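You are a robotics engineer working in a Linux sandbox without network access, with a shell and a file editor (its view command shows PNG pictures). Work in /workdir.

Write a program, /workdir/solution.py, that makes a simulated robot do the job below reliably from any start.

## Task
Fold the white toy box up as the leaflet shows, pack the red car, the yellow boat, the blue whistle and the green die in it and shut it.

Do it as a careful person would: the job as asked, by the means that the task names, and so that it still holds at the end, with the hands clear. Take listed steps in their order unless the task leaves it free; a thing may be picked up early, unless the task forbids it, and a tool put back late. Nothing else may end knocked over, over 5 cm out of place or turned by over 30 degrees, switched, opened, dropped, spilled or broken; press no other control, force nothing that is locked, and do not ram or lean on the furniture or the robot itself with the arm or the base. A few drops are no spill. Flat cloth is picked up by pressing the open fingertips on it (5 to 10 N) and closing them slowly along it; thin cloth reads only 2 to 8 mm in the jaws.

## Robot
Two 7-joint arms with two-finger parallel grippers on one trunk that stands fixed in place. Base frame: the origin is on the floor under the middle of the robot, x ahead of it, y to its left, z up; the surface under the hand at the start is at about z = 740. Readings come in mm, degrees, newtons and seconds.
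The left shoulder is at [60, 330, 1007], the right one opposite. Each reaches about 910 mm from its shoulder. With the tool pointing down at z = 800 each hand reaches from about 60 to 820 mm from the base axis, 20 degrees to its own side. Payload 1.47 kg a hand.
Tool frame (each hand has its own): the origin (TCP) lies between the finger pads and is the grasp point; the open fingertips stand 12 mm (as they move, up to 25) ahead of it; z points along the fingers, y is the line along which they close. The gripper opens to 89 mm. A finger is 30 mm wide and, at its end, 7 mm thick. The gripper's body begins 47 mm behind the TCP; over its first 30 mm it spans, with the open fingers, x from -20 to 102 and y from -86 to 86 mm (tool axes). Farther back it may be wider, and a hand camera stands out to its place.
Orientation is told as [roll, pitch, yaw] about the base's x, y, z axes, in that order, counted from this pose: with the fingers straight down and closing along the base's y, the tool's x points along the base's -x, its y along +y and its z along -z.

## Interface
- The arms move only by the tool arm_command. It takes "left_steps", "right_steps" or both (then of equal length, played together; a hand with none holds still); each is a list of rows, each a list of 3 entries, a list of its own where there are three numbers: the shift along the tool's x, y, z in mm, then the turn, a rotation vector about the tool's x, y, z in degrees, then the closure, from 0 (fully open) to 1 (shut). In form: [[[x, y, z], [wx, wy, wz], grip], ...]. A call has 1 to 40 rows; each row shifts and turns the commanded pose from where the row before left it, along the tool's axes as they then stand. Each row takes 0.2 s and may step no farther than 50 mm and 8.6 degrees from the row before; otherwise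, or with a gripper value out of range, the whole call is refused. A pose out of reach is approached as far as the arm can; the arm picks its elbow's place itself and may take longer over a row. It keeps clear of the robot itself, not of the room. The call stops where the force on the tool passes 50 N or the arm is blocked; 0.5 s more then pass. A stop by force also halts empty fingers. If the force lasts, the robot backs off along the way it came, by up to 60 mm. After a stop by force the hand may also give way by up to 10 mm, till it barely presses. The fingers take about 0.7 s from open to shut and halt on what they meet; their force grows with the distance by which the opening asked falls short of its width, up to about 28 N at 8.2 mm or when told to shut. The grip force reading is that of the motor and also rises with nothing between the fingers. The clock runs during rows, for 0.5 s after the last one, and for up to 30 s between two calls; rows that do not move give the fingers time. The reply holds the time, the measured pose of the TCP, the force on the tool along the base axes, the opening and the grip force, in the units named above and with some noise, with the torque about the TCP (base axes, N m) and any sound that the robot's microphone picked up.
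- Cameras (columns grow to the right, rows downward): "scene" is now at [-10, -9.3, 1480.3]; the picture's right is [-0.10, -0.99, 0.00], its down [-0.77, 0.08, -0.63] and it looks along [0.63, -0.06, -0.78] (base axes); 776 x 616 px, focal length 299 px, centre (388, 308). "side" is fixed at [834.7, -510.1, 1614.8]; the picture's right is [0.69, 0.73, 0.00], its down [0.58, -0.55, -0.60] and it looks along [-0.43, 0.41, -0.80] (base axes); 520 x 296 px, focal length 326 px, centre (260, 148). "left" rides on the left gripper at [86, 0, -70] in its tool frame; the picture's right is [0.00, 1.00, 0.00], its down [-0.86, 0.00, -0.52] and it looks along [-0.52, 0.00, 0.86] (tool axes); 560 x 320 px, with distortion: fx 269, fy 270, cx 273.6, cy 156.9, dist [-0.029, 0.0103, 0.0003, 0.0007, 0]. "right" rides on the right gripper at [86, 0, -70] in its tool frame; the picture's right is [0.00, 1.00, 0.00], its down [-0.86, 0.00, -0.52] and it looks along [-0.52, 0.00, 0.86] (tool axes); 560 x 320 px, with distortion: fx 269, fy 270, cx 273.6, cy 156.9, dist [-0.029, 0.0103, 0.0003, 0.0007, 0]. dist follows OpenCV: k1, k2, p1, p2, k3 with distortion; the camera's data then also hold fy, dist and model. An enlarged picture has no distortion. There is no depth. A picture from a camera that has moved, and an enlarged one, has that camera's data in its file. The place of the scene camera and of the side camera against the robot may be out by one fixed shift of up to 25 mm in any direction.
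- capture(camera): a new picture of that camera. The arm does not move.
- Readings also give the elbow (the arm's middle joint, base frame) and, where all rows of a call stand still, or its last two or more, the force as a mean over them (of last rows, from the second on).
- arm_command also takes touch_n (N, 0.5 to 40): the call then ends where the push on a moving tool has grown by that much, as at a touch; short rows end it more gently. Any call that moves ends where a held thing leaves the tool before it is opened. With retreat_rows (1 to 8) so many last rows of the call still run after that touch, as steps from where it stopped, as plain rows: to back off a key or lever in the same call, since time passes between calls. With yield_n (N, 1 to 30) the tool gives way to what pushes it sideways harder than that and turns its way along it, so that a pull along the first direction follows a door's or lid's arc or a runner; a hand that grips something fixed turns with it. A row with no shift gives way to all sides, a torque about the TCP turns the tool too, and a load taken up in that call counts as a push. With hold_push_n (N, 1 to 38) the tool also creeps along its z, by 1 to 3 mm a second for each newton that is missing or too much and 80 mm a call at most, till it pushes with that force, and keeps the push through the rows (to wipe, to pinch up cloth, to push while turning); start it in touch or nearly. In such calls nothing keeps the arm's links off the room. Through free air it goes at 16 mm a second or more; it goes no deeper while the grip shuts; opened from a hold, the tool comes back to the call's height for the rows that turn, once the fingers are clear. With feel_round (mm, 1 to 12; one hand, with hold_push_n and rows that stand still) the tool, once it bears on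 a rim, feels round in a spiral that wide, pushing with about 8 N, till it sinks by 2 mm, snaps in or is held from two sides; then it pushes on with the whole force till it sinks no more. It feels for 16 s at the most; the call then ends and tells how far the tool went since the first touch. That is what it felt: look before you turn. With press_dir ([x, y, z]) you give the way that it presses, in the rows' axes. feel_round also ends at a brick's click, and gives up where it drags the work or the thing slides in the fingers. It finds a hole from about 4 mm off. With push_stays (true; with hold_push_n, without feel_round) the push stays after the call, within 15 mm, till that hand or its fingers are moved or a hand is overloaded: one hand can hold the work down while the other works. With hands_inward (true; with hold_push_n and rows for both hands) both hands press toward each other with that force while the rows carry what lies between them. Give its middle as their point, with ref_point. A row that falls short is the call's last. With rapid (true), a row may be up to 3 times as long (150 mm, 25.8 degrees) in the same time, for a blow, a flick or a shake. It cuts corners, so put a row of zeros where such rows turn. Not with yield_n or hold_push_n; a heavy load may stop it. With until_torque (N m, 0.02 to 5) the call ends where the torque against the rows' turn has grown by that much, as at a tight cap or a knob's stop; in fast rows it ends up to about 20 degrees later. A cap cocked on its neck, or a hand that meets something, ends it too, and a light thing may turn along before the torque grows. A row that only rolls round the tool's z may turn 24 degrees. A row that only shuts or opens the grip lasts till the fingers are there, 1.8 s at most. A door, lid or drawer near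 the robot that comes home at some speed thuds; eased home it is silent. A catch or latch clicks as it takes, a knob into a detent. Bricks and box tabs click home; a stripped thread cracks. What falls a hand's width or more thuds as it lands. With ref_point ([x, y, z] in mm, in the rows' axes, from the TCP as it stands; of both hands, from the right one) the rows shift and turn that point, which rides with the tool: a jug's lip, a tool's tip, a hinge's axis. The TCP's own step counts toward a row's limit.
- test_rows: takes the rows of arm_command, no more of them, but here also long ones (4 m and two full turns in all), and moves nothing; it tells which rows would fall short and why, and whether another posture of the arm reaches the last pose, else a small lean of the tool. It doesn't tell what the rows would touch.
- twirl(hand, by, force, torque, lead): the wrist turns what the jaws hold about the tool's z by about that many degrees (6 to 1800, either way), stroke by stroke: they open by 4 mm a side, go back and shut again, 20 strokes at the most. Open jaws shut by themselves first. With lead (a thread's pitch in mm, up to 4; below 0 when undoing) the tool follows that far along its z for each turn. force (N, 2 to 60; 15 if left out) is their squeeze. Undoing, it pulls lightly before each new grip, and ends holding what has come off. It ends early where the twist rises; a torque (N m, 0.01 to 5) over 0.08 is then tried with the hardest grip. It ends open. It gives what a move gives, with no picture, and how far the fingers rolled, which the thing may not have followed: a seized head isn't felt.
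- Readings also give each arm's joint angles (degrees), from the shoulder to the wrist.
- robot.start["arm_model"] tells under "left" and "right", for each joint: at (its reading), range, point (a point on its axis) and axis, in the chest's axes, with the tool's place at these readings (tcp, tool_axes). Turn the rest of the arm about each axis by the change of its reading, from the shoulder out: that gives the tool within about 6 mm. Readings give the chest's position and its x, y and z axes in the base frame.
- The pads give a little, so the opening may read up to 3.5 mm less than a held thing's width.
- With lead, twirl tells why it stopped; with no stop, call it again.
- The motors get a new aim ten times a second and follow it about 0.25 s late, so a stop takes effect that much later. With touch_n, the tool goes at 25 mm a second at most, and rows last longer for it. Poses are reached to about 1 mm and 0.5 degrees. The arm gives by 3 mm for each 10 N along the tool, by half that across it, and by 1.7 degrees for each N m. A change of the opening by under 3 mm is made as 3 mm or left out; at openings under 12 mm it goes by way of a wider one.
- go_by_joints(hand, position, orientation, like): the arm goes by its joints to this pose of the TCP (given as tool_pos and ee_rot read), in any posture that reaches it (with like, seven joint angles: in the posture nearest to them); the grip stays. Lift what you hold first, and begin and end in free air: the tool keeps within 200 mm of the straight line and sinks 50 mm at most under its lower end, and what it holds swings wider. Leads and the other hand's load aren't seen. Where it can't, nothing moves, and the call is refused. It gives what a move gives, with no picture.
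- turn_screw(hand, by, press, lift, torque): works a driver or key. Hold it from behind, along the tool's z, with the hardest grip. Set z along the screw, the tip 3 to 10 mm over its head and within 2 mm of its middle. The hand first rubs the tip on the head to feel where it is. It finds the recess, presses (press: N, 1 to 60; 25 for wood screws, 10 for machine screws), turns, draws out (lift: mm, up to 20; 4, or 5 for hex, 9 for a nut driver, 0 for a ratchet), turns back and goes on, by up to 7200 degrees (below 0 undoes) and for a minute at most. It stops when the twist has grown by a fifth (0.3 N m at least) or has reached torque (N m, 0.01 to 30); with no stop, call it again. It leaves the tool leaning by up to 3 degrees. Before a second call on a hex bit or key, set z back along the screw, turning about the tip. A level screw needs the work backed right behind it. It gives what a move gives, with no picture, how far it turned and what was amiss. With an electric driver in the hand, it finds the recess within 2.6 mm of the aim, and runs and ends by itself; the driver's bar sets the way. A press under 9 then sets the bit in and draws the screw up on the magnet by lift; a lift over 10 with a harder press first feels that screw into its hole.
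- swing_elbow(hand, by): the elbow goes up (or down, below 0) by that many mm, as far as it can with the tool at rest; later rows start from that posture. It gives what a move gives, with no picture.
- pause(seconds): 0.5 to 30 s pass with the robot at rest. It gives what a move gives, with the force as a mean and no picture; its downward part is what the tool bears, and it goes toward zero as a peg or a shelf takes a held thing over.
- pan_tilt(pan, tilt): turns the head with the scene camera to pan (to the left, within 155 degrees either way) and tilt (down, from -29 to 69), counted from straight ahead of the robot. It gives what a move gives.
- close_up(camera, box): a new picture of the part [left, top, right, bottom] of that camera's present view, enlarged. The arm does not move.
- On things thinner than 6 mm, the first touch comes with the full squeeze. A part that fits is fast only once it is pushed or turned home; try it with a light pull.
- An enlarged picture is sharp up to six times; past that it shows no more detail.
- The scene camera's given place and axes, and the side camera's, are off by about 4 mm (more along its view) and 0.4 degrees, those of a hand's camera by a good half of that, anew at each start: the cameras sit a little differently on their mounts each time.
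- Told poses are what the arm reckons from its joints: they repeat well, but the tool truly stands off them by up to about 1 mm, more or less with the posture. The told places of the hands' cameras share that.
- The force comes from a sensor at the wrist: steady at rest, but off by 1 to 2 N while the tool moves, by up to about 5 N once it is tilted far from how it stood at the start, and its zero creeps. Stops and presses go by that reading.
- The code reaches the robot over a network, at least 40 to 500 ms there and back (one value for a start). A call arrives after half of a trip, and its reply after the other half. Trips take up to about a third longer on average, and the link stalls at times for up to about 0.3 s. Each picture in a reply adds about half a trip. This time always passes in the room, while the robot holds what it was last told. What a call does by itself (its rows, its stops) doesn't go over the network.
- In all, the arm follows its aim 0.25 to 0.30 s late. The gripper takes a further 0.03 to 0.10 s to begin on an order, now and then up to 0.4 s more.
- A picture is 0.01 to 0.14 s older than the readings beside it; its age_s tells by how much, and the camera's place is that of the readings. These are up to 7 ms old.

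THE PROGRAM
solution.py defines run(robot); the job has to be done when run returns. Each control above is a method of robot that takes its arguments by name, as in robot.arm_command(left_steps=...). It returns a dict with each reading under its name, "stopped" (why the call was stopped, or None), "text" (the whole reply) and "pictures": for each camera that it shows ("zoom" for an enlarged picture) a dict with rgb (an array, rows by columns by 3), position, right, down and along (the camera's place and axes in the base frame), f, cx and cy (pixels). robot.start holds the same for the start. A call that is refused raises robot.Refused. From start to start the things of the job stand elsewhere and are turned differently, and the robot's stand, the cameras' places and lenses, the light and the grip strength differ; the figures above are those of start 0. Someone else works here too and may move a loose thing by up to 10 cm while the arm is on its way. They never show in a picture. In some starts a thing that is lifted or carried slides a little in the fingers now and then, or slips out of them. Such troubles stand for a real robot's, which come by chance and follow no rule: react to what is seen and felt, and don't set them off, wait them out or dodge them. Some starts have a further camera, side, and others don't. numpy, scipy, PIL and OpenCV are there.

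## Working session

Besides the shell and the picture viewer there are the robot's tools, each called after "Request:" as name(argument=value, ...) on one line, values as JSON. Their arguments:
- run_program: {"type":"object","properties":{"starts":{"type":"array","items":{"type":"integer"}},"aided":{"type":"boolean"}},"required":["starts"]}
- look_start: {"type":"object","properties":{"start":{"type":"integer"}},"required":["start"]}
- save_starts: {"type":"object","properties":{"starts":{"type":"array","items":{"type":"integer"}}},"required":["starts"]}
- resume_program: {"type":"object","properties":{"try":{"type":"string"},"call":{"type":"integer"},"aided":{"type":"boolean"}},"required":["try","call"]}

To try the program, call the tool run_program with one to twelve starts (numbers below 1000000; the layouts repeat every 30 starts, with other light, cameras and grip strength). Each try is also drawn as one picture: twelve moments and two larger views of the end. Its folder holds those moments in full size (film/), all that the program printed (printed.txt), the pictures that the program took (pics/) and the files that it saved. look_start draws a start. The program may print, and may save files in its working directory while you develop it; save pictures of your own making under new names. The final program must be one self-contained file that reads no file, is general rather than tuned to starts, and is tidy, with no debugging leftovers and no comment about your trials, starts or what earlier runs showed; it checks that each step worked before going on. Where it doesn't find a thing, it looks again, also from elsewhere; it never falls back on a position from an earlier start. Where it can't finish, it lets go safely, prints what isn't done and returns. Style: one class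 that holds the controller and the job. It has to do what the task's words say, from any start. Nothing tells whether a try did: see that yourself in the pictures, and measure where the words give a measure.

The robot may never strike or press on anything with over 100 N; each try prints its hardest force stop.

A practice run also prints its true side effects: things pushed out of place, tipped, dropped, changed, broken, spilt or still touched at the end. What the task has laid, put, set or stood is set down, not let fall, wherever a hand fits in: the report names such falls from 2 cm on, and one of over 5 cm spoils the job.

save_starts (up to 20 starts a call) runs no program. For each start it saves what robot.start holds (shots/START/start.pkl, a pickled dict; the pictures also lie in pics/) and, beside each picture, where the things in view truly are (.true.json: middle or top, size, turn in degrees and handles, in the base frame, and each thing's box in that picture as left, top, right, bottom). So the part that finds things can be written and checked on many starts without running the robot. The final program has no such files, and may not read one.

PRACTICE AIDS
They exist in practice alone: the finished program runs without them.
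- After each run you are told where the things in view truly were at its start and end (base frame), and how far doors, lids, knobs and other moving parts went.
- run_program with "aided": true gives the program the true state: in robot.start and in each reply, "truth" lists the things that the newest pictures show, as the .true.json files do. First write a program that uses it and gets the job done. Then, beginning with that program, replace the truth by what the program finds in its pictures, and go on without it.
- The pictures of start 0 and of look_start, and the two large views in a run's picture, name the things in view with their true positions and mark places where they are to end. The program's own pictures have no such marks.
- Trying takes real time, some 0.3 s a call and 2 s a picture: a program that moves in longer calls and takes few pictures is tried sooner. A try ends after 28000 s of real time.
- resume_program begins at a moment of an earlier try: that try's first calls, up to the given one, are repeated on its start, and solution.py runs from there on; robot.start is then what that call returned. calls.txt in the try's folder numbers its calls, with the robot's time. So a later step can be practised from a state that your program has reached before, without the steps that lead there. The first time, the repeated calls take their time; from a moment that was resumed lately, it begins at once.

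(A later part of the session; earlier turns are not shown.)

Request:
run_program(starts=[103,59,57,56,50,52,58,94,107,99,105,96], aided=true)

```text
start 103: the program ran to its end; ended at 308 s after 129 calls; force stops 0; side effects: none; picture: runs/081_start103/film.png
truly, at the start (base frame, mm): white toy box middle [416.0, -34.0, 741.0], turned -160.0 degrees; red car middle [420.0, 374.0, 749.0], turned -160.0 degrees; white toy box inside top [416.0, -35.0, 742.0], turned -160.0 degrees; yellow boat middle [664.0, -239.0, 750.0], turned -44.0 degrees; blue whistle middle [324.0, -376.0, 748.0], turned -75.0 degrees; green die middle [499.0, 242.0, 750.0], turned -19.0 degrees; white toy box right lid wing middle [387.0, -254.0, 741.0], turned to 0.0 degrees (shut 90.0, open 0.0); white toy box lid middle [482.0, -215.0, 741.0], turned to 0.0 degrees (shut 90.0, open 0.0); white toy box right back ear middle [345.0, -164.0, 741.0], turned to 0.0 degrees (shut 90.0, open 0.0); white toy box back wall middle [450.0, -127.0, 741.0], turned to -0.0 degrees (shut 90.0, open 0.0); white toy box lid flap middle [513.0, -300.0, 741.0], turned to 0.0 degrees (shut 90.0, open 0.0); white toy box left lid wing middle [580.0, -183.0, 741.0], turned to 0.0 degrees (shut 90.0, open 0.0); white toy box right side middle [311.0, -73.0, 741.0], turned to -0.0 degrees (shut 90.0, open 0.0); white toy box left back ear middle [554.0, -88.0, 741.0], turned to 0.0 degrees (shut 90.0, open 0.0); white toy box left front ear middle [487.0, 97.0, 741.0], turned to -0.0 degrees (shut 90.0, open 0.0); white toy box inner wall middle [363.0, 111.0, 741.0], turned to -0.0 degrees (shut 90.0, open 0.0)
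truly, at the end (base frame, mm): white toy box middle [417.0, -34.0, 741.0], turned -160.0 degrees; red car middle [420.0, 374.0, 749.0], turned -160.0 degrees; white toy box inside top [417.0, -35.0, 742.0], turned -160.0 degrees; yellow boat middle [664.0, -239.0, 750.0], turned -44.0 degrees; blue whistle middle [324.0, -376.0, 748.0], turned -75.0 degrees; green die middle [499.0, 242.0, 750.0], turned -19.0 degrees; white toy box right lid wing middle [388.0, -253.0, 741.0], turned to 0.0 degrees (shut 90.0, open 0.0); white toy box lid flap middle [514.0, -300.0, 741.0], turned to 0.0 degrees (shut 90.0, open 0.0); white toy box lid middle [483.0, -215.0, 741.0], turned to -0.0 degrees (shut 90.0, open 0.0); white toy box right back ear middle [345.0, -163.0, 741.0], turned to 0.0 degrees (shut 90.0, open 0.0); white toy box back wall middle [451.0, -126.0, 741.0], turned to 0.0 degrees (shut 90.0, open 0.0); white axle pin middle [401.0, -540.0, 759.0], turned 180.0 degrees; white axle pin middle [353.0, -540.0, 759.0], turned 0.0 degrees; white axle pin middle [449.0, -540.0, 759.0], turned 180.0 degrees; white toy box inner wall middle [364.0, 112.0, 741.0], turned to -0.0 degrees (shut 90.0, open 0.0); white axle pin middle [497.0, -540.0, 759.0], turned 0.0 degrees
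truly, parts that move: white toy box right lid wing turns from 90 (shut) to 0 (open) degrees: 0 at the start, 0 to 0 on the way, 0 at the end; white toy box lid turns from 90 (shut) to 0 (open) degrees: 0 at the start, 0 to 0 on the way, -0 at the end; white toy box right back ear turns from 90 (shut) to 0 (open) degrees: 0 at the start, 0 to 0 on the way, 0 at the end; white toy box back wall turns from 90 (shut) to 0 (open) degrees: -0 at the start, -0 to -0 on the way, 0 at the end; white toy box lid flap turns from 90 (shut) to 0 (open) degrees: 0 at the start, 0 to 0 on the way, 0 at the end; white toy box left lid wing turns from 90 (shut) to 0 (open) degrees: 0 at the start, 0 to 0 on the way, 0 at the end; white toy box right side turns from 90 (shut) to 0 (open) degrees: -0 at the start, -0 to -0 on the way, 0 at the end; white toy box left back ear turns from 90 (shut) to 0 (open) degrees: 0 at the start, 0 to 0.1 on the way, 0.1 at the end
128 307s pause L[0 0 0] R[0 0 0]    
ANGLES Rs=0.0 Ls=0.0 fw=0.0 top=-0.0 in=-0.0 bw=0.0 lid=-0.0 flap=0.0 Lw=0.0 Rw=0.0 Lfe=-0.0 Rfe=0.0 Lbe=0.1 Rbe=0.0

start 59: the program ran to its end; ended at 292 s after 127 calls; force stops 0; side effects: none; picture: runs/081_start59/film.png
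truly, at the start (base frame, mm): white toy box middle [649.0, 136.0, 741.0], turned -8.0 degrees; red car middle [787.0, 464.0, 749.0], turned 5.0 degrees; white toy box inside top [649.0, 137.0, 742.0], turned -8.0 degrees; yellow boat middle [525.0, -97.0, 750.0], turned 0.0 degrees; blue whistle middle [630.0, -98.0, 748.0], turned -130.0 degrees; green die middle [650.0, 569.0, 750.0], turned -118.0 degrees; white toy box left lid wing middle [573.0, 344.0, 741.0], turned to 0.0 degrees (shut 90.0, open 0.0); white toy box left back ear middle [551.0, 247.0, 741.0], turned to 0.0 degrees (shut 90.0, open 0.0); white toy box lid middle [674.0, 327.0, 741.0], turned to 0.0 degrees (shut 90.0, open 0.0); white toy box lid flap middle [686.0, 416.0, 741.0], turned to 0.0 degrees (shut 90.0, open 0.0); white toy box back wall middle [661.0, 233.0, 741.0], turned to -0.0 degrees (shut 90.0, open 0.0); white toy box left side middle [537.0, 150.0, 741.0], turned to -0.0 degrees (shut 90.0, open 0.0); white toy box left front ear middle [525.0, 52.0, 741.0], turned to -0.0 degrees (shut 90.0, open 0.0); white toy box right lid wing middle [776.0, 317.0, 741.0], turned to 0.0 degrees (shut 90.0, open 0.0); white toy box inner wall middle [628.0, -18.0, 741.0], turned to -0.0 degrees (shut 90.0, open 0.0); white toy box right back ear middle [772.0, 218.0, 741.0], turned to 0.0 degrees (shut 90.0, open 0.0)
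truly, at the end (base frame, mm): white toy box middle [650.0, 135.0, 741.0], turned -8.0 degrees; red car middle [787.0, 464.0, 749.0], turned 5.0 degrees; white toy box inside top [650.0, 136.0, 742.0], turned -8.0 degrees; yellow boat middle [525.0, -97.0, 750.0], turned 0.0 degrees; blue whistle middle [630.0, -98.0, 748.0], turned -130.0 degrees; green die middle [650.0, 569.0, 750.0], turned -118.0 degrees; white toy box left back ear middle [552.0, 246.0, 741.0], turned to 0.1 degrees (shut 90.0, open 0.0); white toy box left lid wing middle [574.0, 343.0, 741.0], turned to 0.0 degrees (shut 90.0, open 0.0); yellow felt plug middle [522.0, -495.0, 753.0], turned -90.0 degrees; white axle pin middle [603.0, -440.0, 759.0], turned 0.0 degrees; white toy box left side middle [539.0, 150.0, 741.0], turned to 0.1 degrees (shut 90.0, open 0.0); ball bearing middle [584.0, -510.0, 758.0], turned 0.0 degrees; white axle pin middle [651.0, -440.0, 759.0], turned 180.0 degrees; white toy box back wall middle [663.0, 232.0, 741.0], turned to 0.0 degrees (shut 90.0, open 0.0); white toy box lid middle [676.0, 326.0, 741.0], turned to -0.0 degrees (shut 90.0, open 0.0); green wiper cup middle [545.0, -568.0, 754.0], turned -90.0 degrees
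truly, parts that move: white toy box left lid wing turns from 90 (shut) to 0 (open) degrees: 0 at the start, 0 to 0 on the way, 0 at the end; white toy box left back ear turns from 90 (shut) to 0 (open) degrees: 0 at the start, 0 to 0.1 on the way, 0.1 at the end; white toy box lid turns from 90 (shut) to 0 (open) degrees: 0 at the start, 0 to 0 on the way, -0 at the end; white toy box lid flap turns from 90 (shut) to 0 (open) degrees: 0 at the start, 0 to 0 on the way, 0 at the end; white toy box back wall turns from 90 (shut) to 0 (open) degrees: -0 at the start, -0 to -0 on the way, 0 at the end; white toy box left side turns from 90 (shut) to 0 (open) degrees: -0 at the start, -0 to 0.1 on the way, 0.1 at the end; white toy box left front ear turns from 90 (shut) to 0 (open) degrees: -0 at the start, -0 to -0 on the way, -0 at the end; white toy box right lid wing turns from 90 (shut) to 0 (open) degrees: 0 at the start, 0 to 0 on the way, 0 at the end
126 291s pause L[0 0 0] R[0 0 0]    
ANGLES Rs=0.0 Ls=0.1 fw=0.0 top=0.0 in=0.0 bw=0.0 lid=-0.0 flap=0.0 Lw=0.0 Rw=0.0 Lfe=-0.0 Rfe=-0.0 Lbe=0.1 Rbe=0.1

start 57: the program ran to its end; ended at 267 s after 127 calls; force stops 0; side effects: none; picture: runs/081_start57/film.png
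truly, at the start (base frame, mm): white toy box middle [448.0, -2.0, 741.0], turned 174.0 degrees; red car middle [491.0, 279.0, 749.0], turned -136.0 degrees; white toy box inside top [448.0, -4.0, 742.0], turned 174.0 degrees; yellow boat middle [426.0, -280.0, 752.0], turned -92.0 degrees; blue whistle middle [544.0, -370.0, 748.0], turned 147.0 degrees; green die middle [624.0, 361.0, 750.0], turned 69.0 degrees; white toy box left front ear middle [570.0, 84.0, 741.0], turned to -0.0 degrees (shut 90.0, open 0.0); white toy box inner wall middle [464.0, 151.0, 741.0], turned to -0.0 degrees (shut 90.0, open 0.0); white toy box wall top middle [462.0, 123.0, 741.0], turned to -0.0 degrees (shut 90.0, open 0.0); white toy box front wall middle [459.0, 95.0, 741.0], turned to -0.0 degrees (shut 90.0, open 0.0); white toy box lid middle [428.0, -194.0, 741.0], turned to -0.0 degrees (shut 90.0, open 0.0); white toy box lid flap middle [419.0, -284.0, 741.0], turned to -0.0 degrees (shut 90.0, open 0.0); white toy box right lid wing middle [326.0, -187.0, 741.0], turned to 0.0 degrees (shut 90.0, open 0.0); white toy box back wall middle [438.0, -100.0, 741.0], turned to -0.0 degrees (shut 90.0, open 0.0); white toy box left side middle [560.0, -14.0, 741.0], turned to -0.0 degrees (shut 90.0, open 0.0); white toy box left lid wing middle [530.0, -208.0, 741.0], turned to 0.0 degrees (shut 90.0, open 0.0)
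truly, at the end (base frame, mm): white toy box middle [450.0, -4.0, 741.0], turned 174.0 degrees; red car middle [491.0, 279.0, 749.0], turned -136.0 degrees; white toy box inside top [450.0, -5.0, 742.0], turned 174.0 degrees; yellow boat middle [427.0, -281.0, 752.0], turned -92.0 degrees; blue whistle middle [544.0, -370.0, 748.0], turned 147.0 degrees; green die middle [624.0, 361.0, 750.0], turned 69.0 degrees; white toy box lid flap middle [420.0, -285.0, 741.0], turned to 0.0 degrees (shut 90.0, open 0.0); white toy box lid middle [430.0, -195.0, 741.0], turned to -0.0 degrees (shut 90.0, open 0.0); white toy box right lid wing middle [327.0, -188.0, 741.0], turned to 0.0 degrees (shut 90.0, open 0.0); white toy box left lid wing middle [531.0, -210.0, 741.0], turned to 0.0 degrees (shut 90.0, open 0.0); white toy box inner wall middle [466.0, 150.0, 741.0], turned to -0.0 degrees (shut 90.0, open 0.0); white toy box wall top middle [463.0, 122.0, 741.0], turned to -0.0 degrees (shut 90.0, open 0.0); white axle pin middle [453.0, -540.0, 759.0], turned 0.0 degrees; white toy box right front ear middle [349.0, 106.0, 741.0], turned to -0.0 degrees (shut 90.0, open 0.0); white toy box back wall middle [439.0, -101.0, 741.0], turned to 0.0 degrees (shut 90.0, open 0.0); white axle pin middle [501.0, -540.0, 759.0], turned 180.0 degrees
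truly, parts that move: white toy box left front ear turns from 90 (shut) to 0 (open) degrees: -0 at the start, -0 to -0 on the way, -0 at the end; white toy box inner wall turns from 90 (shut) to 0 (open) degrees: -0 at the start, -0 to -0 on the way, -0 at the end; white toy box wall top turns from 90 (shut) to 0 (open) degrees: -0 at the start, -0 to -0 on the way, -0 at the end; white toy box front wall turns from 90 (shut) to 0 (open) degrees: -0 at the start, -0 to -0 on the way, 0 at the end; white toy box lid turns from 90 (shut) to 0 (open) degrees: -0 at the start, -0 to -0 on the way, -0 at the end; white toy box lid flap turns from 90 (shut) to 0 (open) degrees: -0 at the start, -0 to -0 on the way, 0 at the end; white toy box right lid wing turns from 90 (shut) to 0 (open) degrees: 0 at the start, 0 to 0 on the way, 0 at the end; white toy box back wall turns from 90 (shut) to 0 (open) degrees: -0 at the start, -0 to -0 on the way, 0 at the end
126 267s pause L[0 0 0] R[0 0 0]    
ANGLES Rs=0.0 Ls=0.0 fw=0.0 top=-0.0 in=-0.0 bw=0.0 lid=-0.0 flap=0.0 Lw=0.0 Rw=0.0 Lfe=-0.0 Rfe=-0.0 Lbe=0.0 Rbe=0.0

start 56: the program ran to its end; ended at 284 s after 127 calls; force stops 0; side effects: none; picture: runs/081_start56/film.png
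truly, at the start (base frame, mm): white toy box middle [577.0, 49.0, 741.0], turned -170.0 degrees; red car middle [716.0, 233.0, 749.0], turned -152.0 degrees; white toy box inside top [577.0, 48.0, 742.0], turned -170.0 degrees; yellow boat middle [633.0, -352.0, 750.0], turned 64.0 degrees; blue whistle middle [545.0, -344.0, 748.0], turned 34.0 degrees; green die middle [591.0, 383.0, 750.0], turned 125.0 degrees; white toy box right front ear middle [450.0, 127.0, 741.0], turned to -0.0 degrees (shut 90.0, open 0.0); white toy box inner wall middle [551.0, 201.0, 741.0], turned to -0.0 degrees (shut 90.0, open 0.0); white toy box wall top middle [555.0, 174.0, 741.0], turned to -0.0 degrees (shut 90.0, open 0.0); white toy box right lid wing middle [509.0, -162.0, 741.0], turned to 0.0 degrees (shut 90.0, open 0.0); white toy box right back ear middle [484.0, -66.0, 741.0], turned to 0.0 degrees (shut 90.0, open 0.0); white toy box front wall middle [560.0, 146.0, 741.0], turned to -0.0 degrees (shut 90.0, open 0.0); white toy box lid middle [610.0, -141.0, 741.0], turned to 0.0 degrees (shut 90.0, open 0.0); white toy box right side middle [467.0, 30.0, 741.0], turned to -0.0 degrees (shut 90.0, open 0.0); white toy box back wall middle [594.0, -48.0, 741.0], turned to -0.0 degrees (shut 90.0, open 0.0); white toy box lid flap middle [625.0, -230.0, 741.0], turned to 0.0 degrees (shut 90.0, open 0.0)
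truly, at the end (base frame, mm): white toy box middle [579.0, 47.0, 741.0], turned -170.0 degrees; red car middle [716.0, 233.0, 749.0], turned -152.0 degrees; white toy box inside top [579.0, 46.0, 742.0], turned -170.0 degrees; yellow boat middle [633.0, -352.0, 750.0], turned 64.0 degrees; blue whistle middle [545.0, -344.0, 748.0], turned 34.0 degrees; green die middle [591.0, 383.0, 750.0], turned 125.0 degrees; white toy box right lid wing middle [511.0, -163.0, 741.0], turned to 0.0 degrees (shut 90.0, open 0.0); white toy box inner wall middle [553.0, 200.0, 741.0], turned to -0.0 degrees (shut 90.0, open 0.0); white toy box right front ear middle [452.0, 126.0, 741.0], turned to -0.0 degrees (shut 90.0, open 0.0); white toy box wall top middle [558.0, 172.0, 741.0], turned to -0.0 degrees (shut 90.0, open 0.0); white toy box front wall middle [562.0, 144.0, 741.0], turned to 0.0 degrees (shut 90.0, open 0.0); white toy box lid flap middle [627.0, -232.0, 741.0], turned to 0.0 degrees (shut 90.0, open 0.0); white toy box right back ear middle [486.0, -68.0, 741.0], turned to 0.0 degrees (shut 90.0, open 0.0); white toy box lid middle [612.0, -142.0, 741.0], turned to -0.0 degrees (shut 90.0, open 0.0); white axle pin middle [503.0, -590.0, 759.0], turned 0.0 degrees; white toy box right side middle [469.0, 28.0, 741.0], turned to 0.0 degrees (shut 90.0, open 0.0)
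truly, parts that move: white toy box right front ear turns from 90 (shut) to 0 (open) degrees: -0 at the start, -0 to -0 on the way, -0 at the end; white toy box inner wall turns from 90 (shut) to 0 (open) degrees: -0 at the start, -0 to -0 on the way, -0 at the end; white toy box wall top turns from 90 (shut) to 0 (open) degrees: -0 at the start, -0 to -0 on the way, -0 at the end; white toy box right lid wing turns from 90 (shut) to 0 (open) degrees: 0 at the start, 0 to 0 on the way, 0 at the end; white toy box right back ear turns from 90 (shut) to 0 (open) degrees: 0 at the start, 0 to 0 on the way, 0 at the end; white toy box front wall turns from 90 (shut) to 0 (open) degrees: -0 at the start, -0 to -0 on the way, 0 at the end; white toy box lid turns from 90 (shut) to 0 (open) degrees: 0 at the start, 0 to 0 on the way, -0 at the end; white toy box right side turns from 90 (shut) to 0 (open) degrees: -0 at the start, -0 to -0 on the way, 0 at the end
126 284s pause L[0 0 0] R[0 0 0]    
ANGLES Rs=0.0 Ls=0.0 fw=0.0 top=-0.0 in=-0.0 bw=0.0 lid=-0.0 flap=0.0 Rw=0.0 Rfe=-0.0 Lbe=0.0 Rbe=0.0

start 50: the program ran to its end; ended at 277 s after 127 calls; force stops 0; side effects: none; picture: runs/081_start50/film.png
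truly, at the start (base frame, mm): white toy box middle [554.0, 177.0, 741.0], turned -176.0 degrees; red car middle [576.0, 502.0, 749.0], turned 50.0 degrees; white toy box inside top [554.0, 176.0, 742.0], turned -176.0 degrees; yellow boat middle [411.0, -199.0, 750.0], turned -131.0 degrees; blue whistle middle [406.0, 45.0, 748.0], turned -101.0 degrees; green die middle [425.0, 359.0, 750.0], turned 1.0 degrees; white toy box right lid wing middle [464.0, -25.0, 741.0], turned to 0.0 degrees (shut 90.0, open 0.0); white toy box right back ear middle [448.0, 73.0, 741.0], turned to 0.0 degrees (shut 90.0, open 0.0); white toy box lid middle [566.0, -15.0, 741.0], turned to 0.0 degrees (shut 90.0, open 0.0); white toy box back wall middle [560.0, 79.0, 741.0], turned to -0.0 degrees (shut 90.0, open 0.0); white toy box lid flap middle [571.0, -105.0, 741.0], turned to 0.0 degrees (shut 90.0, open 0.0); white toy box right side middle [442.0, 170.0, 741.0], turned to -0.0 degrees (shut 90.0, open 0.0); white toy box left lid wing middle [668.0, -12.0, 741.0], turned to 0.0 degrees (shut 90.0, open 0.0); white toy box left back ear middle [671.0, 87.0, 741.0], turned to 0.0 degrees (shut 90.0, open 0.0); white toy box inner wall middle [544.0, 331.0, 741.0], turned to -0.0 degrees (shut 90.0, open 0.0); white toy box right front ear middle [436.0, 269.0, 741.0], turned to -0.0 degrees (shut 90.0, open 0.0)
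truly, at the end (base frame, mm): white toy box middle [555.0, 177.0, 741.0], turned -176.0 degrees; red car middle [576.0, 502.0, 749.0], turned 50.0 degrees; white toy box inside top [555.0, 175.0, 742.0], turned -176.0 degrees; yellow boat middle [411.0, -199.0, 750.0], turned -131.0 degrees; blue whistle middle [406.0, 45.0, 748.0], turned -101.0 degrees; green die middle [425.0, 359.0, 750.0], turned 1.0 degrees; white toy box right front ear middle [437.0, 268.0, 741.0], turned to -0.0 degrees (shut 90.0, open 0.0); white toy box inner wall middle [545.0, 331.0, 741.0], turned to -0.0 degrees (shut 90.0, open 0.0); white toy box wall top middle [547.0, 303.0, 741.0], turned to -0.0 degrees (shut 90.0, open 0.0); white toy box right side middle [443.0, 169.0, 741.0], turned to 0.0 degrees (shut 90.0, open 0.0); white toy box front wall middle [549.0, 275.0, 741.0], turned to 0.0 degrees (shut 90.0, open 0.0); white axle pin middle [503.0, -490.0, 759.0], turned 0.0 degrees; white axle pin middle [551.0, -490.0, 759.0], turned 180.0 degrees; yellow felt plug middle [422.0, -545.0, 753.0], turned -90.0 degrees; ball bearing middle [484.0, -560.0, 758.0], turned 0.0 degrees; white axle pin middle [599.0, -490.0, 759.0], turned 180.0 degrees
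truly, parts that move: white toy box right lid wing turns from 90 (shut) to 0 (open) degrees: 0 at the start, 0 to 0 on the way, 0 at the end; white toy box right back ear turns from 90 (shut) to 0 (open) degrees: 0 at the start, 0 to 0 on the way, 0 at the end; white toy box lid turns from 90 (shut) to 0 (open) degrees: 0 at the start, 0 to 0 on the way, -0 at the end; white toy box back wall turns from 90 (shut) to 0 (open) degrees: -0 at the start, -0 to -0 on the way, 0 at the end; white toy box lid flap turns from 90 (shut) to 0 (open) degrees: 0 at the start, 0 to 0 on the way, 0 at the end; white toy box right side turns from 90 (shut) to 0 (open) degrees: -0 at the start, -0 to -0 on the way, 0 at the end; white toy box left lid wing turns from 90 (shut) to 0 (open) degrees: 0 at the start, 0 to 0 on the way, -0 at the end; white toy box left back ear turns from 90 (shut) to 0 (open) degrees: 0 at the start, 0 to 0 on the way, 0 at the end
126 277s pause L[0 0 0] R[0 0 0]    
ANGLES Rs=0.0 Ls=0.0 fw=0.0 top=-0.0 in=-0.0 bw=0.0 lid=-0.0 flap=0.0 Lw=-0.0 Rw=0.0 Lfe=-0.0 Rfe=-0.0 Lbe=0.0 Rbe=0.0

start 52: the program ran to its end; ended at 285 s after 127 calls; force stops 0; side effects: none; picture: runs/081_start52/film.png
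truly, at the start (base frame, mm): white toy box middle [657.0, 67.0, 741.0], turned 167.0 degrees; red car middle [811.0, 360.0, 749.0], turned 179.0 degrees; white toy box inside top [657.0, 66.0, 742.0], turned 167.0 degrees; yellow boat middle [714.0, -277.0, 750.0], turned 85.0 degrees; blue whistle middle [515.0, -297.0, 748.0], turned 156.0 degrees; green die middle [457.0, 309.0, 750.0], turned 108.0 degrees; white toy box right front ear middle [571.0, 189.0, 741.0], turned to -0.0 degrees (shut 90.0, open 0.0); white toy box right lid wing middle [514.0, -101.0, 741.0], turned to 0.0 degrees (shut 90.0, open 0.0); white toy box right side middle [548.0, 92.0, 741.0], turned to -0.0 degrees (shut 90.0, open 0.0); white toy box lid flap middle [594.0, -209.0, 741.0], turned to 0.0 degrees (shut 90.0, open 0.0); white toy box lid middle [614.0, -120.0, 741.0], turned to 0.0 degrees (shut 90.0, open 0.0); white toy box right back ear middle [527.0, -3.0, 741.0], turned to 0.0 degrees (shut 90.0, open 0.0); white toy box front wall middle [679.0, 163.0, 741.0], turned to -0.0 degrees (shut 90.0, open 0.0); white toy box wall top middle [686.0, 191.0, 741.0], turned to -0.0 degrees (shut 90.0, open 0.0); white toy box inner wall middle [692.0, 218.0, 741.0], turned to -0.0 degrees (shut 90.0, open 0.0); white toy box back wall middle [635.0, -28.0, 741.0], turned to -0.0 degrees (shut 90.0, open 0.0)
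truly, at the end (base frame, mm): white toy box middle [660.0, 66.0, 741.0], turned 167.0 degrees; red car middle [811.0, 360.0, 749.0], turned 179.0 degrees; white toy box inside top [660.0, 65.0, 742.0], turned 167.0 degrees; yellow boat middle [714.0, -277.0, 750.0], turned 85.0 degrees; blue whistle middle [515.0, -297.0, 748.0], turned 156.0 degrees; green die middle [457.0, 309.0, 750.0], turned 108.0 degrees; white toy box right front ear middle [573.0, 188.0, 741.0], turned to -0.0 degrees (shut 90.0, open 0.0); white toy box lid flap middle [596.0, -210.0, 741.0], turned to 0.0 degrees (shut 90.0, open 0.0); white toy box right lid wing middle [516.0, -102.0, 741.0], turned to 0.0 degrees (shut 90.0, open 0.0); white axle pin middle [553.0, -540.0, 759.0], turned 0.0 degrees; white toy box right side middle [551.0, 91.0, 741.0], turned to 0.1 degrees (shut 90.0, open 0.0); yellow felt plug middle [472.0, -595.0, 753.0], turned -90.0 degrees; white axle pin middle [601.0, -540.0, 759.0], turned 180.0 degrees; white toy box lid middle [617.0, -122.0, 741.0], turned to 0.0 degrees (shut 90.0, open 0.0); ball bearing middle [534.0, -610.0, 758.0], turned 0.0 degrees; white toy box inner wall middle [694.0, 217.0, 741.0], turned to -0.0 degrees (shut 90.0, open 0.0)
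truly, parts that move: white toy box right front ear turns from 90 (shut) to 0 (open) degrees: -0 at the start, -0 to -0 on the way, -0 at the end; white toy box right lid wing turns from 90 (shut) to 0 (open) degrees: 0 at the start, 0 to 0 on the way, 0 at the end; white toy box right side turns from 90 (shut) to 0 (open) degrees: -0 at the start, -0 to 0.1 on the way, 0.1 at the end; white toy box lid flap turns from 90 (shut) to 0 (open) degrees: 0 at the start, 0 to 0 on the way, 0 at the end; white toy box lid turns from 90 (shut) to 0 (open) degrees: 0 at the start, 0 to 0 on the way, 0 at the end; white toy box right back ear turns from 90 (shut) to 0 (open) degrees: 0 at the start, 0 to 0.1 on the way, 0.1 at the end; white toy box front wall turns from 90 (shut) to 0 (open) degrees: -0 at the start, -0 to -0 on the way, 0 at the end; white toy box wall top turns from 90 (shut) to 0 (open) degrees: -0 at the start, -0 to -0 on the way, -0 at the end
126 285s pause L[0 0 0] R[0 0 0]    
ANGLES Rs=0.1 Ls=0.0 fw=0.0 top=-0.0 in=-0.0 bw=-0.0 lid=0.0 flap=0.0 Lw=0.0 Rw=0.0 Lfe=-0.0 Rfe=-0.0 Lbe=0.1 Rbe=0.1

start 58: the program ran to its end; ended at 299 s after 127 calls; force stops 0; side effects: none; picture: runs/081_start58/film.png
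truly, at the start (base frame, mm): white toy box middle [621.0, -51.0, 741.0], turned 9.0 degrees; red car middle [615.0, 415.0, 749.0], turned -52.0 degrees; white toy box inside top [621.0, -50.0, 742.0], turned 9.0 degrees; yellow boat middle [594.0, -433.0, 750.0], turned -98.0 degrees; blue whistle middle [498.0, -260.0, 748.0], turned -49.0 degrees; green die middle [690.0, 338.0, 750.0], turned -22.0 degrees; white toy box lid flap middle [578.0, 228.0, 741.0], turned to 0.0 degrees (shut 90.0, open 0.0); white toy box left front ear middle [526.0, -166.0, 741.0], turned to -0.0 degrees (shut 90.0, open 0.0); white toy box left lid wing middle [490.0, 127.0, 741.0], turned to 0.0 degrees (shut 90.0, open 0.0); white toy box left side middle [510.0, -68.0, 741.0], turned to -0.0 degrees (shut 90.0, open 0.0); white toy box lid middle [592.0, 139.0, 741.0], turned to 0.0 degrees (shut 90.0, open 0.0); white toy box left back ear middle [496.0, 28.0, 741.0], turned to 0.0 degrees (shut 90.0, open 0.0); white toy box front wall middle [636.0, -148.0, 741.0], turned to -0.0 degrees (shut 90.0, open 0.0); white toy box wall top middle [640.0, -176.0, 741.0], turned to -0.0 degrees (shut 90.0, open 0.0); white toy box inner wall middle [645.0, -204.0, 741.0], turned to -0.0 degrees (shut 90.0, open 0.0); white toy box right lid wing middle [693.0, 158.0, 741.0], turned to 0.0 degrees (shut 90.0, open 0.0)
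truly, at the end (base frame, mm): white toy box middle [623.0, -50.0, 741.0], turned 9.0 degrees; red car middle [615.0, 415.0, 749.0], turned -52.0 degrees; white toy box inside top [623.0, -49.0, 742.0], turned 9.0 degrees; yellow boat middle [594.0, -433.0, 750.0], turned -98.0 degrees; blue whistle middle [498.0, -260.0, 748.0], turned -49.0 degrees; green die middle [690.0, 338.0, 750.0], turned -22.0 degrees; white toy box left front ear middle [528.0, -165.0, 741.0], turned to -0.0 degrees (shut 90.0, open 0.0); white toy box lid flap middle [580.0, 230.0, 741.0], turned to 0.0 degrees (shut 90.0, open 0.0); white toy box left lid wing middle [492.0, 128.0, 741.0], turned to 0.0 degrees (shut 90.0, open 0.0); white toy box lid middle [594.0, 140.0, 741.0], turned to -0.0 degrees (shut 90.0, open 0.0); white toy box left side middle [512.0, -67.0, 741.0], turned to 0.1 degrees (shut 90.0, open 0.0); white toy box inner wall middle [647.0, -203.0, 741.0], turned to -0.0 degrees (shut 90.0, open 0.0); white axle pin middle [503.0, -590.0, 759.0], turned 0.0 degrees; white toy box wall top middle [642.0, -175.0, 741.0], turned to -0.0 degrees (shut 90.0, open 0.0); white toy box front wall middle [638.0, -147.0, 741.0], turned to 0.0 degrees (shut 90.0, open 0.0); white axle pin middle [551.0, -590.0, 759.0], turned 180.0 degrees
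truly, parts that move: white toy box lid flap turns from 90 (shut) to 0 (open) degrees: 0 at the start, 0 to 0 on the way, 0 at the end; white toy box left front ear turns from 90 (shut) to 0 (open) degrees: -0 at the start, -0 to -0 on the way, -0 at the end; white toy box left lid wing turns from 90 (shut) to 0 (open) degrees: 0 at the start, 0 to 0 on the way, 0 at the end; white toy box left side turns from 90 (shut) to 0 (open) degrees: -0 at the start, -0 to 0.1 on the way, 0.1 at the end; white toy box lid turns from 90 (shut) to 0 (open) degrees: 0 at the start, 0 to 0 on the way, -0 at the end; white toy box left back ear turns from 90 (shut) to 0 (open) degrees: 0 at the start, 0 to 0.1 on the way, 0.1 at the end; white toy box front wall turns from 90 (shut) to 0 (open) degrees: -0 at the start, -0 to -0 on the way, 0 at the end; white toy box wall top turns from 90 (shut) to 0 (open) degrees: -0 at the start, -0 to -0 on the way, -0 at the end
126 298s pause L[0 0 0] R[0 0 0]    
ANGLES Rs=0.1 Ls=0.1 fw=0.0 top=-0.0 in=-0.0 bw=0.0 lid=-0.0 flap=0.0 Lw=0.0 Rw=0.0 Lfe=-0.0 Lbe=0.1 Rbe=0.1

start 94: the program ran to its end; ended at 279 s after 127 calls; force stops 0; side effects: none; picture: runs/081_start94/film.png
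truly, at the start (base frame, mm): white toy box middle [528.0, -16.0, 741.0], turned -5.0 degrees; red car middle [402.0, 342.0, 749.0], turned -80.0 degrees; white toy box inside top [528.0, -15.0, 742.0], turned -5.0 degrees; yellow boat middle [594.0, -256.0, 750.0], turned -21.0 degrees; blue whistle middle [733.0, -248.0, 748.0], turned 135.0 degrees; green die middle [527.0, 325.0, 750.0], turned -95.0 degrees; white toy box left lid wing middle [443.0, 189.0, 741.0], turned to 0.0 degrees (shut 90.0, open 0.0); white toy box left back ear middle [425.0, 91.0, 741.0], turned to 0.0 degrees (shut 90.0, open 0.0); white toy box lid middle [545.0, 176.0, 741.0], turned to 0.0 degrees (shut 90.0, open 0.0); white toy box left front ear middle [407.0, -104.0, 741.0], turned to -0.0 degrees (shut 90.0, open 0.0); white toy box inner wall middle [513.0, -170.0, 741.0], turned to -0.0 degrees (shut 90.0, open 0.0); white toy box back wall middle [536.0, 82.0, 741.0], turned to -0.0 degrees (shut 90.0, open 0.0); white toy box wall top middle [516.0, -142.0, 741.0], turned to -0.0 degrees (shut 90.0, open 0.0); white toy box lid flap middle [553.0, 266.0, 741.0], turned to 0.0 degrees (shut 90.0, open 0.0); white toy box front wall middle [519.0, -114.0, 741.0], turned to -0.0 degrees (shut 90.0, open 0.0); white toy box left side middle [416.0, -6.0, 741.0], turned to -0.0 degrees (shut 90.0, open 0.0)
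truly, at the end (base frame, mm): white toy box middle [529.0, -15.0, 741.0], turned -5.0 degrees; red car middle [402.0, 342.0, 749.0], turned -80.0 degrees; white toy box inside top [529.0, -14.0, 742.0], turned -5.0 degrees; yellow boat middle [594.0, -256.0, 750.0], turned -21.0 degrees; blue whistle middle [733.0, -248.0, 748.0], turned 135.0 degrees; green die middle [527.0, 325.0, 750.0], turned -95.0 degrees; white toy box left lid wing middle [444.0, 190.0, 741.0], turned to 0.0 degrees (shut 90.0, open 0.0); white toy box lid flap middle [554.0, 267.0, 741.0], turned to 0.0 degrees (shut 90.0, open 0.0); white axle pin middle [503.0, -490.0, 759.0], turned 0.0 degrees; white toy box inner wall middle [515.0, -169.0, 741.0], turned to -0.0 degrees (shut 90.0, open 0.0); white toy box lid middle [546.0, 177.0, 741.0], turned to -0.0 degrees (shut 90.0, open 0.0); white axle pin middle [551.0, -490.0, 759.0], turned 180.0 degrees; white toy box wall top middle [517.0, -141.0, 741.0], turned to -0.0 degrees (shut 90.0, open 0.0); white toy box left front ear middle [408.0, -103.0, 741.0], turned to -0.0 degrees (shut 90.0, open 0.0); yellow felt plug middle [422.0, -545.0, 753.0], turned -90.0 degrees; white toy box left back ear middle [426.0, 92.0, 741.0], turned to 0.0 degrees (shut 90.0, open 0.0)
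truly, parts that move: white toy box left lid wing turns from 90 (shut) to 0 (open) degrees: 0 at the start, 0 to 0 on the way, 0 at the end; white toy box left back ear turns from 90 (shut) to 0 (open) degrees: 0 at the start, 0 to 0 on the way, 0 at the end; white toy box lid turns from 90 (shut) to 0 (open) degrees: 0 at the start, 0 to 0 on the way, -0 at the end; white toy box left front ear turns from 90 (shut) to 0 (open) degrees: -0 at the start, -0 to -0 on the way, -0 at the end; white toy box inner wall turns from 90 (shut) to 0 (open) degrees: -0 at the start, -0 to -0 on the way, -0 at the end; white toy box back wall turns from 90 (shut) to 0 (open) degrees: -0 at the start, -0 to -0 on the way, 0 at the end; white toy box wall top turns from 90 (shut) to 0 (open) degrees: -0 at the start, -0 to -0 on the way, -0 at the end; white toy box lid flap turns from 90 (shut) to 0 (open) degrees: 0 at the start, 0 to 0 on the way, 0 at the end
126 279s pause L[0 0 0] R[0 0 0]    
ANGLES Rs=0.0 Ls=0.0 fw=0.0 top=-0.0 in=-0.0 bw=0.0 lid=-0.0 flap=0.0 Lw=0.0 Lfe=-0.0 Rfe=0.0 Lbe=0.0 Rbe=0.0

start 107: the program ran to its end; ended at 291 s after 127 calls; force stops 0; side effects: none; picture: runs/081_start107/film.png
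truly, at the start (base frame, mm): white toy box middle [554.0, -29.0, 741.0], turned 10.0 degrees; red car middle [594.0, 323.0, 749.0], turned 152.0 degrees; white toy box inside top [554.0, -28.0, 742.0], turned 10.0 degrees; yellow boat middle [559.0, -297.0, 750.0], turned -81.0 degrees; blue whistle middle [484.0, -306.0, 748.0], turned 146.0 degrees; green die middle [680.0, 380.0, 750.0], turned -37.0 degrees; white toy box left front ear middle [462.0, -146.0, 741.0], turned to -0.0 degrees (shut 90.0, open 0.0); white toy box left side middle [444.0, -49.0, 741.0], turned to 0.0 degrees (shut 90.0, open 0.0); white toy box left lid wing middle [419.0, 146.0, 741.0], turned to 0.0 degrees (shut 90.0, open 0.0); white toy box wall top middle [577.0, -153.0, 741.0], turned to -0.0 degrees (shut 90.0, open 0.0); white toy box front wall middle [572.0, -125.0, 741.0], turned to -0.0 degrees (shut 90.0, open 0.0); white toy box inner wall middle [582.0, -181.0, 741.0], turned to -0.0 degrees (shut 90.0, open 0.0); white toy box lid flap middle [504.0, 250.0, 741.0], turned to 0.0 degrees (shut 90.0, open 0.0); white toy box lid middle [520.0, 161.0, 741.0], turned to 0.0 degrees (shut 90.0, open 0.0); white toy box left back ear middle [427.0, 47.0, 741.0], turned to 0.0 degrees (shut 90.0, open 0.0); white toy box back wall middle [537.0, 68.0, 741.0], turned to -0.0 degrees (shut 90.0, open 0.0)
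truly, at the end (base frame, mm): white toy box middle [557.0, -27.0, 741.0], turned 10.0 degrees; red car middle [594.0, 323.0, 749.0], turned 152.0 degrees; white toy box inside top [556.0, -26.0, 742.0], turned 10.0 degrees; yellow boat middle [559.0, -297.0, 750.0], turned -81.0 degrees; blue whistle middle [484.0, -306.0, 748.0], turned 146.0 degrees; green die middle [680.0, 380.0, 750.0], turned -37.0 degrees; white toy box lid flap middle [506.0, 251.0, 741.0], turned to 0.0 degrees (shut 90.0, open 0.0); white toy box left lid wing middle [421.0, 148.0, 741.0], turned to 0.0 degrees (shut 90.0, open 0.0); white toy box left front ear middle [464.0, -144.0, 741.0], turned to -0.0 degrees (shut 90.0, open 0.0); white toy box lid middle [522.0, 163.0, 741.0], turned to -0.0 degrees (shut 90.0, open 0.0); white toy box inner wall middle [584.0, -179.0, 741.0], turned to -0.0 degrees (shut 90.0, open 0.0); white toy box wall top middle [579.0, -152.0, 741.0], turned to -0.0 degrees (shut 90.0, open 0.0); white toy box right lid wing middle [623.0, 184.0, 741.0], turned to 0.0 degrees (shut 90.0, open 0.0); white toy box front wall middle [574.0, -124.0, 741.0], turned to 0.0 degrees (shut 90.0, open 0.0); white toy box left back ear middle [429.0, 49.0, 741.0], turned to 0.1 degrees (shut 90.0, open 0.0); white toy box left side middle [446.0, -47.0, 741.0], turned to 0.1 degrees (shut 90.0, open 0.0)
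truly, parts that move: white toy box left front ear turns from 90 (shut) to 0 (open) degrees: -0 at the start, -0 to -0 on the way, -0 at the end; white toy box left side turns from 90 (shut) to 0 (open) degrees: 0 at the start, 0 to 0.1 on the way, 0.1 at the end; white toy box left lid wing turns from 90 (shut) to 0 (open) degrees: 0 at the start, 0 to 0 on the way, 0 at the end; white toy box wall top turns from 90 (shut) to 0 (open) degrees: -0 at the start, -0 to -0 on the way, -0 at the end; white toy box front wall turns from 90 (shut) to 0 (open) degrees: -0 at the start, -0 to -0 on the way, 0 at the end; white toy box inner wall turns from 90 (shut) to 0 (open) degrees: -0 at the start, -0 to -0 on the way, -0 at the end; white toy box lid flap turns from 90 (shut) to 0 (open) degrees: 0 at the start, 0 to 0 on the way, 0 at the end; white toy box lid turns from 90 (shut) to 0 (open) degrees: 0 at the start, 0 to 0 on the way, -0 at the end
126 290s pause L[0 0 0] R[0 0 0]    
ANGLES Rs=0.0 Ls=0.1 fw=0.0 top=-0.0 in=-0.0 bw=-0.0 lid=-0.0 flap=0.0 Lw=0.0 Rw=0.0 Lfe=-0.0 Rfe=-0.0 Lbe=0.1 Rbe=0.0

start 99: the program ran to its end; ended at 265 s after 95 calls; force stops 0; side effects: none; picture: runs/081_start99/film.png
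truly, at the start (base frame, mm): white toy box middle [499.0, 52.0, 741.0], turned 6.0 degrees; red car middle [674.0, 319.0, 749.0], turned 123.0 degrees; white toy box inside top [499.0, 54.0, 742.0], turned 6.0 degrees; yellow boat middle [725.0, -340.0, 750.0], turned 122.0 degrees; blue whistle middle [470.0, -367.0, 748.0], turned -24.0 degrees; green die middle [690.0, 408.0, 750.0], turned -21.0 degrees; white toy box inner wall middle [514.0, -101.0, 741.0], turned to -0.0 degrees (shut 90.0, open 0.0); white toy box left front ear middle [397.0, -57.0, 741.0], turned to -0.0 degrees (shut 90.0, open 0.0); white toy box wall top middle [511.0, -73.0, 741.0], turned to -0.0 degrees (shut 90.0, open 0.0); white toy box left back ear middle [378.0, 138.0, 741.0], turned to 0.0 degrees (shut 90.0, open 0.0); white toy box left lid wing middle [377.0, 237.0, 741.0], turned to 0.0 degrees (shut 90.0, open 0.0); white toy box front wall middle [509.0, -45.0, 741.0], turned to -0.0 degrees (shut 90.0, open 0.0); white toy box back wall middle [489.0, 150.0, 741.0], turned to -0.0 degrees (shut 90.0, open 0.0); white toy box lid middle [479.0, 244.0, 741.0], turned to 0.0 degrees (shut 90.0, open 0.0); white toy box left side middle [387.0, 41.0, 741.0], turned to 0.0 degrees (shut 90.0, open 0.0); white toy box lid flap middle [470.0, 334.0, 741.0], turned to 0.0 degrees (shut 90.0, open 0.0)
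truly, at the end (base frame, mm): white toy box middle [500.0, 51.0, 741.0], turned 6.0 degrees; red car middle [674.0, 319.0, 749.0], turned 123.0 degrees; white toy box inside top [500.0, 52.0, 742.0], turned 6.0 degrees; yellow boat middle [725.0, -340.0, 750.0], turned 122.0 degrees; blue whistle middle [470.0, -367.0, 748.0], turned -24.0 degrees; green die middle [690.0, 408.0, 750.0], turned -21.0 degrees; white toy box lid flap middle [471.0, 333.0, 741.0], turned to 0.0 degrees (shut 90.0, open 0.0); white toy box left lid wing middle [378.0, 236.0, 741.0], turned to 0.0 degrees (shut 90.0, open 0.0); white toy box lid middle [481.0, 243.0, 741.0], turned to 0.0 degrees (shut 90.0, open 0.0); white toy box left back ear middle [379.0, 137.0, 741.0], turned to 0.1 degrees (shut 90.0, open 0.0); white toy box back wall middle [490.0, 149.0, 741.0], turned to -0.0 degrees (shut 90.0, open 0.0); white toy box right lid wing middle [582.0, 257.0, 741.0], turned to 0.0 degrees (shut 90.0, open 0.0); white toy box inner wall middle [516.0, -102.0, 741.0], turned to -0.0 degrees (shut 90.0, open 0.0); white toy box left front ear middle [399.0, -59.0, 741.0], turned to -0.0 degrees (shut 90.0, open 0.0); white toy box right back ear middle [601.0, 160.0, 741.0], turned to 0.0 degrees (shut 90.0, open 0.0); white toy box wall top middle [513.0, -75.0, 741.0], turned to -0.0 degrees (shut 90.0, open 0.0)
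truly, parts that move: white toy box inner wall turns from 90 (shut) to 0 (open) degrees: -0 at the start, -0 to -0 on the way, -0 at the end; white toy box left front ear turns from 90 (shut) to 0 (open) degrees: -0 at the start, -0 to -0 on the way, -0 at the end; white toy box wall top turns from 90 (shut) to 0 (open) degrees: -0 at the start, -0 to -0 on the way, -0 at the end; white toy box left back ear turns from 90 (shut) to 0 (open) degrees: 0 at the start, 0 to 0.1 on the way, 0.1 at the end; white toy box left lid wing turns from 90 (shut) to 0 (open) degrees: 0 at the start, 0 to 0 on the way, 0 at the end; white toy box front wall turns from 90 (shut) to 0 (open) degrees: -0 at the start, -0 to -0 on the way, 0 at the end; white toy box back wall turns from 90 (shut) to 0 (open) degrees: -0 at the start, -0 to -0 on the way, -0 at the end; white toy box lid turns from 90 (shut) to 0 (open) degrees: 0 at the start, 0 to 0 on the way, 0 at the end
94 264s pause L[0 0 0] R[0 0 0]    
ANGLES Rs=0.0 Ls=0.0 fw=0.0 top=-0.0 in=-0.0 bw=-0.0 lid=0.0 flap=0.0 Lw=0.0 Rw=0.0 Lfe=-0.0 Rfe=0.0 Lbe=0.1 Rbe=0.0

start 105: the program ran to its end; ended at 321 s after 127 calls; force stops 0; side effects: none; picture: runs/081_start105/film.png
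truly, at the start (base frame, mm): white toy box middle [661.0, 71.0, 741.0], turned 161.0 degrees; red car middle [638.0, 365.0, 749.0], turned -111.0 degrees; white toy box inside top [661.0, 70.0, 742.0], turned 161.0 degrees; yellow boat middle [506.0, -19.0, 751.0], turned 30.0 degrees; blue whistle middle [591.0, -335.0, 748.0], turned 161.0 degrees; green die middle [556.0, 454.0, 750.0], turned -153.0 degrees; white toy box right lid wing middle [502.0, -82.0, 741.0], turned to 0.0 degrees (shut 90.0, open 0.0); white toy box right back ear middle [524.0, 14.0, 741.0], turned to -0.0 degrees (shut 90.0, open 0.0); white toy box right front ear middle [587.0, 201.0, 741.0], turned to -0.0 degrees (shut 90.0, open 0.0); white toy box lid middle [600.0, -111.0, 741.0], turned to 0.0 degrees (shut 90.0, open 0.0); white toy box lid flap middle [571.0, -197.0, 741.0], turned to 0.0 degrees (shut 90.0, open 0.0); white toy box right side middle [555.0, 107.0, 741.0], turned to -0.0 degrees (shut 90.0, open 0.0); white toy box back wall middle [630.0, -22.0, 741.0], turned to 0.0 degrees (shut 90.0, open 0.0); white toy box front wall middle [692.0, 165.0, 741.0], turned to -0.0 degrees (shut 90.0, open 0.0)
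truly, at the end (base frame, mm): white toy box middle [664.0, 70.0, 741.0], turned 161.0 degrees; red car middle [638.0, 365.0, 749.0], turned -111.0 degrees; white toy box inside top [663.0, 69.0, 742.0], turned 161.0 degrees; yellow boat middle [507.0, -20.0, 751.0], turned 26.0 degrees; blue whistle middle [591.0, -335.0, 748.0], turned 161.0 degrees; green die middle [556.0, 454.0, 750.0], turned -153.0 degrees; white toy box lid flap middle [574.0, -198.0, 741.0], turned to 0.0 degrees (shut 90.0, open 0.0); white toy box right front ear middle [589.0, 200.0, 741.0], turned to -0.0 degrees (shut 90.0, open 0.0); white axle pin middle [603.0, -490.0, 759.0], turned 0.0 degrees; yellow felt plug middle [522.0, -545.0, 753.0], turned -90.0 degrees; white toy box right lid wing middle [504.0, -83.0, 741.0], turned to 0.0 degrees (shut 90.0, open 0.0); white toy box right side middle [558.0, 106.0, 741.0], turned to 0.1 degrees (shut 90.0, open 0.0); white toy box lid middle [602.0, -113.0, 741.0], turned to 0.0 degrees (shut 90.0, open 0.0); ball bearing middle [584.0, -560.0, 758.0], turned 0.0 degrees; white toy box right back ear middle [527.0, 13.0, 741.0], turned to -0.0 degrees (shut 90.0, open 0.0); white toy box inner wall middle [713.0, 217.0, 741.0], turned to -0.0 degrees (shut 90.0, open 0.0)
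truly, parts that move: white toy box right lid wing turns from 90 (shut) to 0 (open) degrees: 0 at the start, 0 to 0 on the way, 0 at the end; white toy box right back ear turns from 90 (shut) to 0 (open) degrees: -0 at the start, -0 to -0 on the way, -0 at the end; white toy box right front ear turns from 90 (shut) to 0 (open) degrees: -0 at the start, -0 to -0 on the way, -0 at the end; white toy box lid turns from 90 (shut) to 0 (open) degrees: 0 at the start, 0 to 0 on the way, 0 at the end; white toy box lid flap turns from 90 (shut) to 0 (open) degrees: 0 at the start, 0 to 0 on the way, 0 at the end; white toy box right side turns from 90 (shut) to 0 (open) degrees: -0 at the start, -0 to 0.1 on the way, 0.1 at the end; white toy box back wall turns from 90 (shut) to 0 (open) degrees: 0 at the start, 0 to 0 on the way, 0 at the end; white toy box front wall turns from 90 (shut) to 0 (open) degrees: -0 at the start, -0 to -0 on the way, 0 at the end
126 320s pause L[0 0 0] R[ 0 -1  1]    
ANGLES Rs=0.1 Ls=0.0 fw=0.0 top=-0.0 in=-0.0 bw=0.0 lid=0.0 flap=0.0 Rw=0.0 Lfe=0.0 Rfe=-0.0 Lbe=0.1 Rbe=-0.0

start 96: the program ran to its end; ended at 284 s after 128 calls; force stops 0; side effects: none; picture: runs/081_start96/film.png
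truly, at the start (base frame, mm): white toy box middle [565.0, 76.0, 741.0], turned -164.0 degrees; red car middle [403.0, 69.0, 749.0], turned 112.0 degrees; white toy box inside top [565.0, 75.0, 742.0], turned -164.0 degrees; yellow boat middle [738.0, -352.0, 750.0], turned 125.0 degrees; blue whistle middle [681.0, -280.0, 748.0], turned 130.0 degrees; green die middle [541.0, 306.0, 750.0], turned 176.0 degrees; white toy box right front ear middle [430.0, 141.0, 741.0], turned to -0.0 degrees (shut 90.0, open 0.0); white toy box wall top middle [530.0, 198.0, 741.0], turned to -0.0 degrees (shut 90.0, open 0.0); white toy box front wall middle [538.0, 170.0, 741.0], turned to -0.0 degrees (shut 90.0, open 0.0); white toy box inner wall middle [523.0, 225.0, 741.0], turned to -0.0 degrees (shut 90.0, open 0.0); white toy box right side middle [457.0, 45.0, 741.0], turned to -0.0 degrees (shut 90.0, open 0.0); white toy box right lid wing middle [519.0, -141.0, 741.0], turned to 0.0 degrees (shut 90.0, open 0.0); white toy box right back ear middle [483.0, -48.0, 741.0], turned to 0.0 degrees (shut 90.0, open 0.0); white toy box left front ear middle [645.0, 201.0, 741.0], turned to -0.0 degrees (shut 90.0, open 0.0); white toy box back wall middle [591.0, -19.0, 741.0], turned to -0.0 degrees (shut 90.0, open 0.0); white toy box left side middle [672.0, 106.0, 741.0], turned to -0.0 degrees (shut 90.0, open 0.0)
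truly, at the end (base frame, mm): white toy box middle [566.0, 75.0, 741.0], turned -164.0 degrees; red car middle [403.0, 69.0, 749.0], turned 112.0 degrees; white toy box inside top [566.0, 74.0, 742.0], turned -164.0 degrees; yellow boat middle [738.0, -352.0, 750.0], turned 125.0 degrees; blue whistle middle [681.0, -280.0, 748.0], turned 130.0 degrees; green die middle [541.0, 306.0, 750.0], turned 176.0 degrees; white toy box inner wall middle [524.0, 224.0, 741.0], turned to -0.0 degrees (shut 90.0, open 0.0); white toy box wall top middle [532.0, 197.0, 741.0], turned to -0.0 degrees (shut 90.0, open 0.0); white toy box right front ear middle [432.0, 140.0, 741.0], turned to -0.0 degrees (shut 90.0, open 0.0); white toy box front wall middle [540.0, 170.0, 741.0], turned to 0.0 degrees (shut 90.0, open 0.0); white toy box right lid wing middle [520.0, -141.0, 741.0], turned to 0.0 degrees (shut 90.0, open 0.0); white toy box lid flap middle [642.0, -197.0, 741.0], turned to 0.0 degrees (shut 90.0, open 0.0); white toy box left front ear middle [647.0, 201.0, 741.0], turned to -0.0 degrees (shut 90.0, open 0.0); white axle pin middle [503.0, -590.0, 759.0], turned 0.0 degrees; white toy box right side middle [458.0, 45.0, 741.0], turned to 0.0 degrees (shut 90.0, open 0.0); white toy box right back ear middle [485.0, -49.0, 741.0], turned to 0.0 degrees (shut 90.0, open 0.0)
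truly, parts that move: white toy box right front ear turns from 90 (shut) to 0 (open) degrees: -0 at the start, -0 to -0 on the way, -0 at the end; white toy box wall top turns from 90 (shut) to 0 (open) degrees: -0 at the start, -0 to -0 on the way, -0 at the end; white toy box front wall turns from 90 (shut) to 0 (open) degrees: -0 at the start, -0 to -0 on the way, 0 at the end; white toy box inner wall turns from 90 (shut) to 0 (open) degrees: -0 at the start, -0 to -0 on the way, -0 at the end; white toy box right side turns from 90 (shut) to 0 (open) degrees: -0 at the start, -0 to -0 on the way, 0 at the end; white toy box right lid wing turns from 90 (shut) to 0 (open) degrees: 0 at the start, 0 to 0 on the way, 0 at the end; white toy box right back ear turns from 90 (shut) to 0 (open) degrees: 0 at the start, 0 to 0 on the way, 0 at the end; white toy box left front ear turns from 90 (shut) to 0 (open) degrees: -0 at the start, -0 to -0 on the way, -0 at the end
127 284s pause L[0 0 0] R[0 0 0]    
ANGLES Rs=0.0 Ls=0.0 fw=0.0 top=-0.0 in=-0.0 bw=0.0 lid=-0.0 flap=0.0 Rw=0.0 Lfe=-0.0 Rfe=-0.0 Lbe=0.0 Rbe=0.0
```

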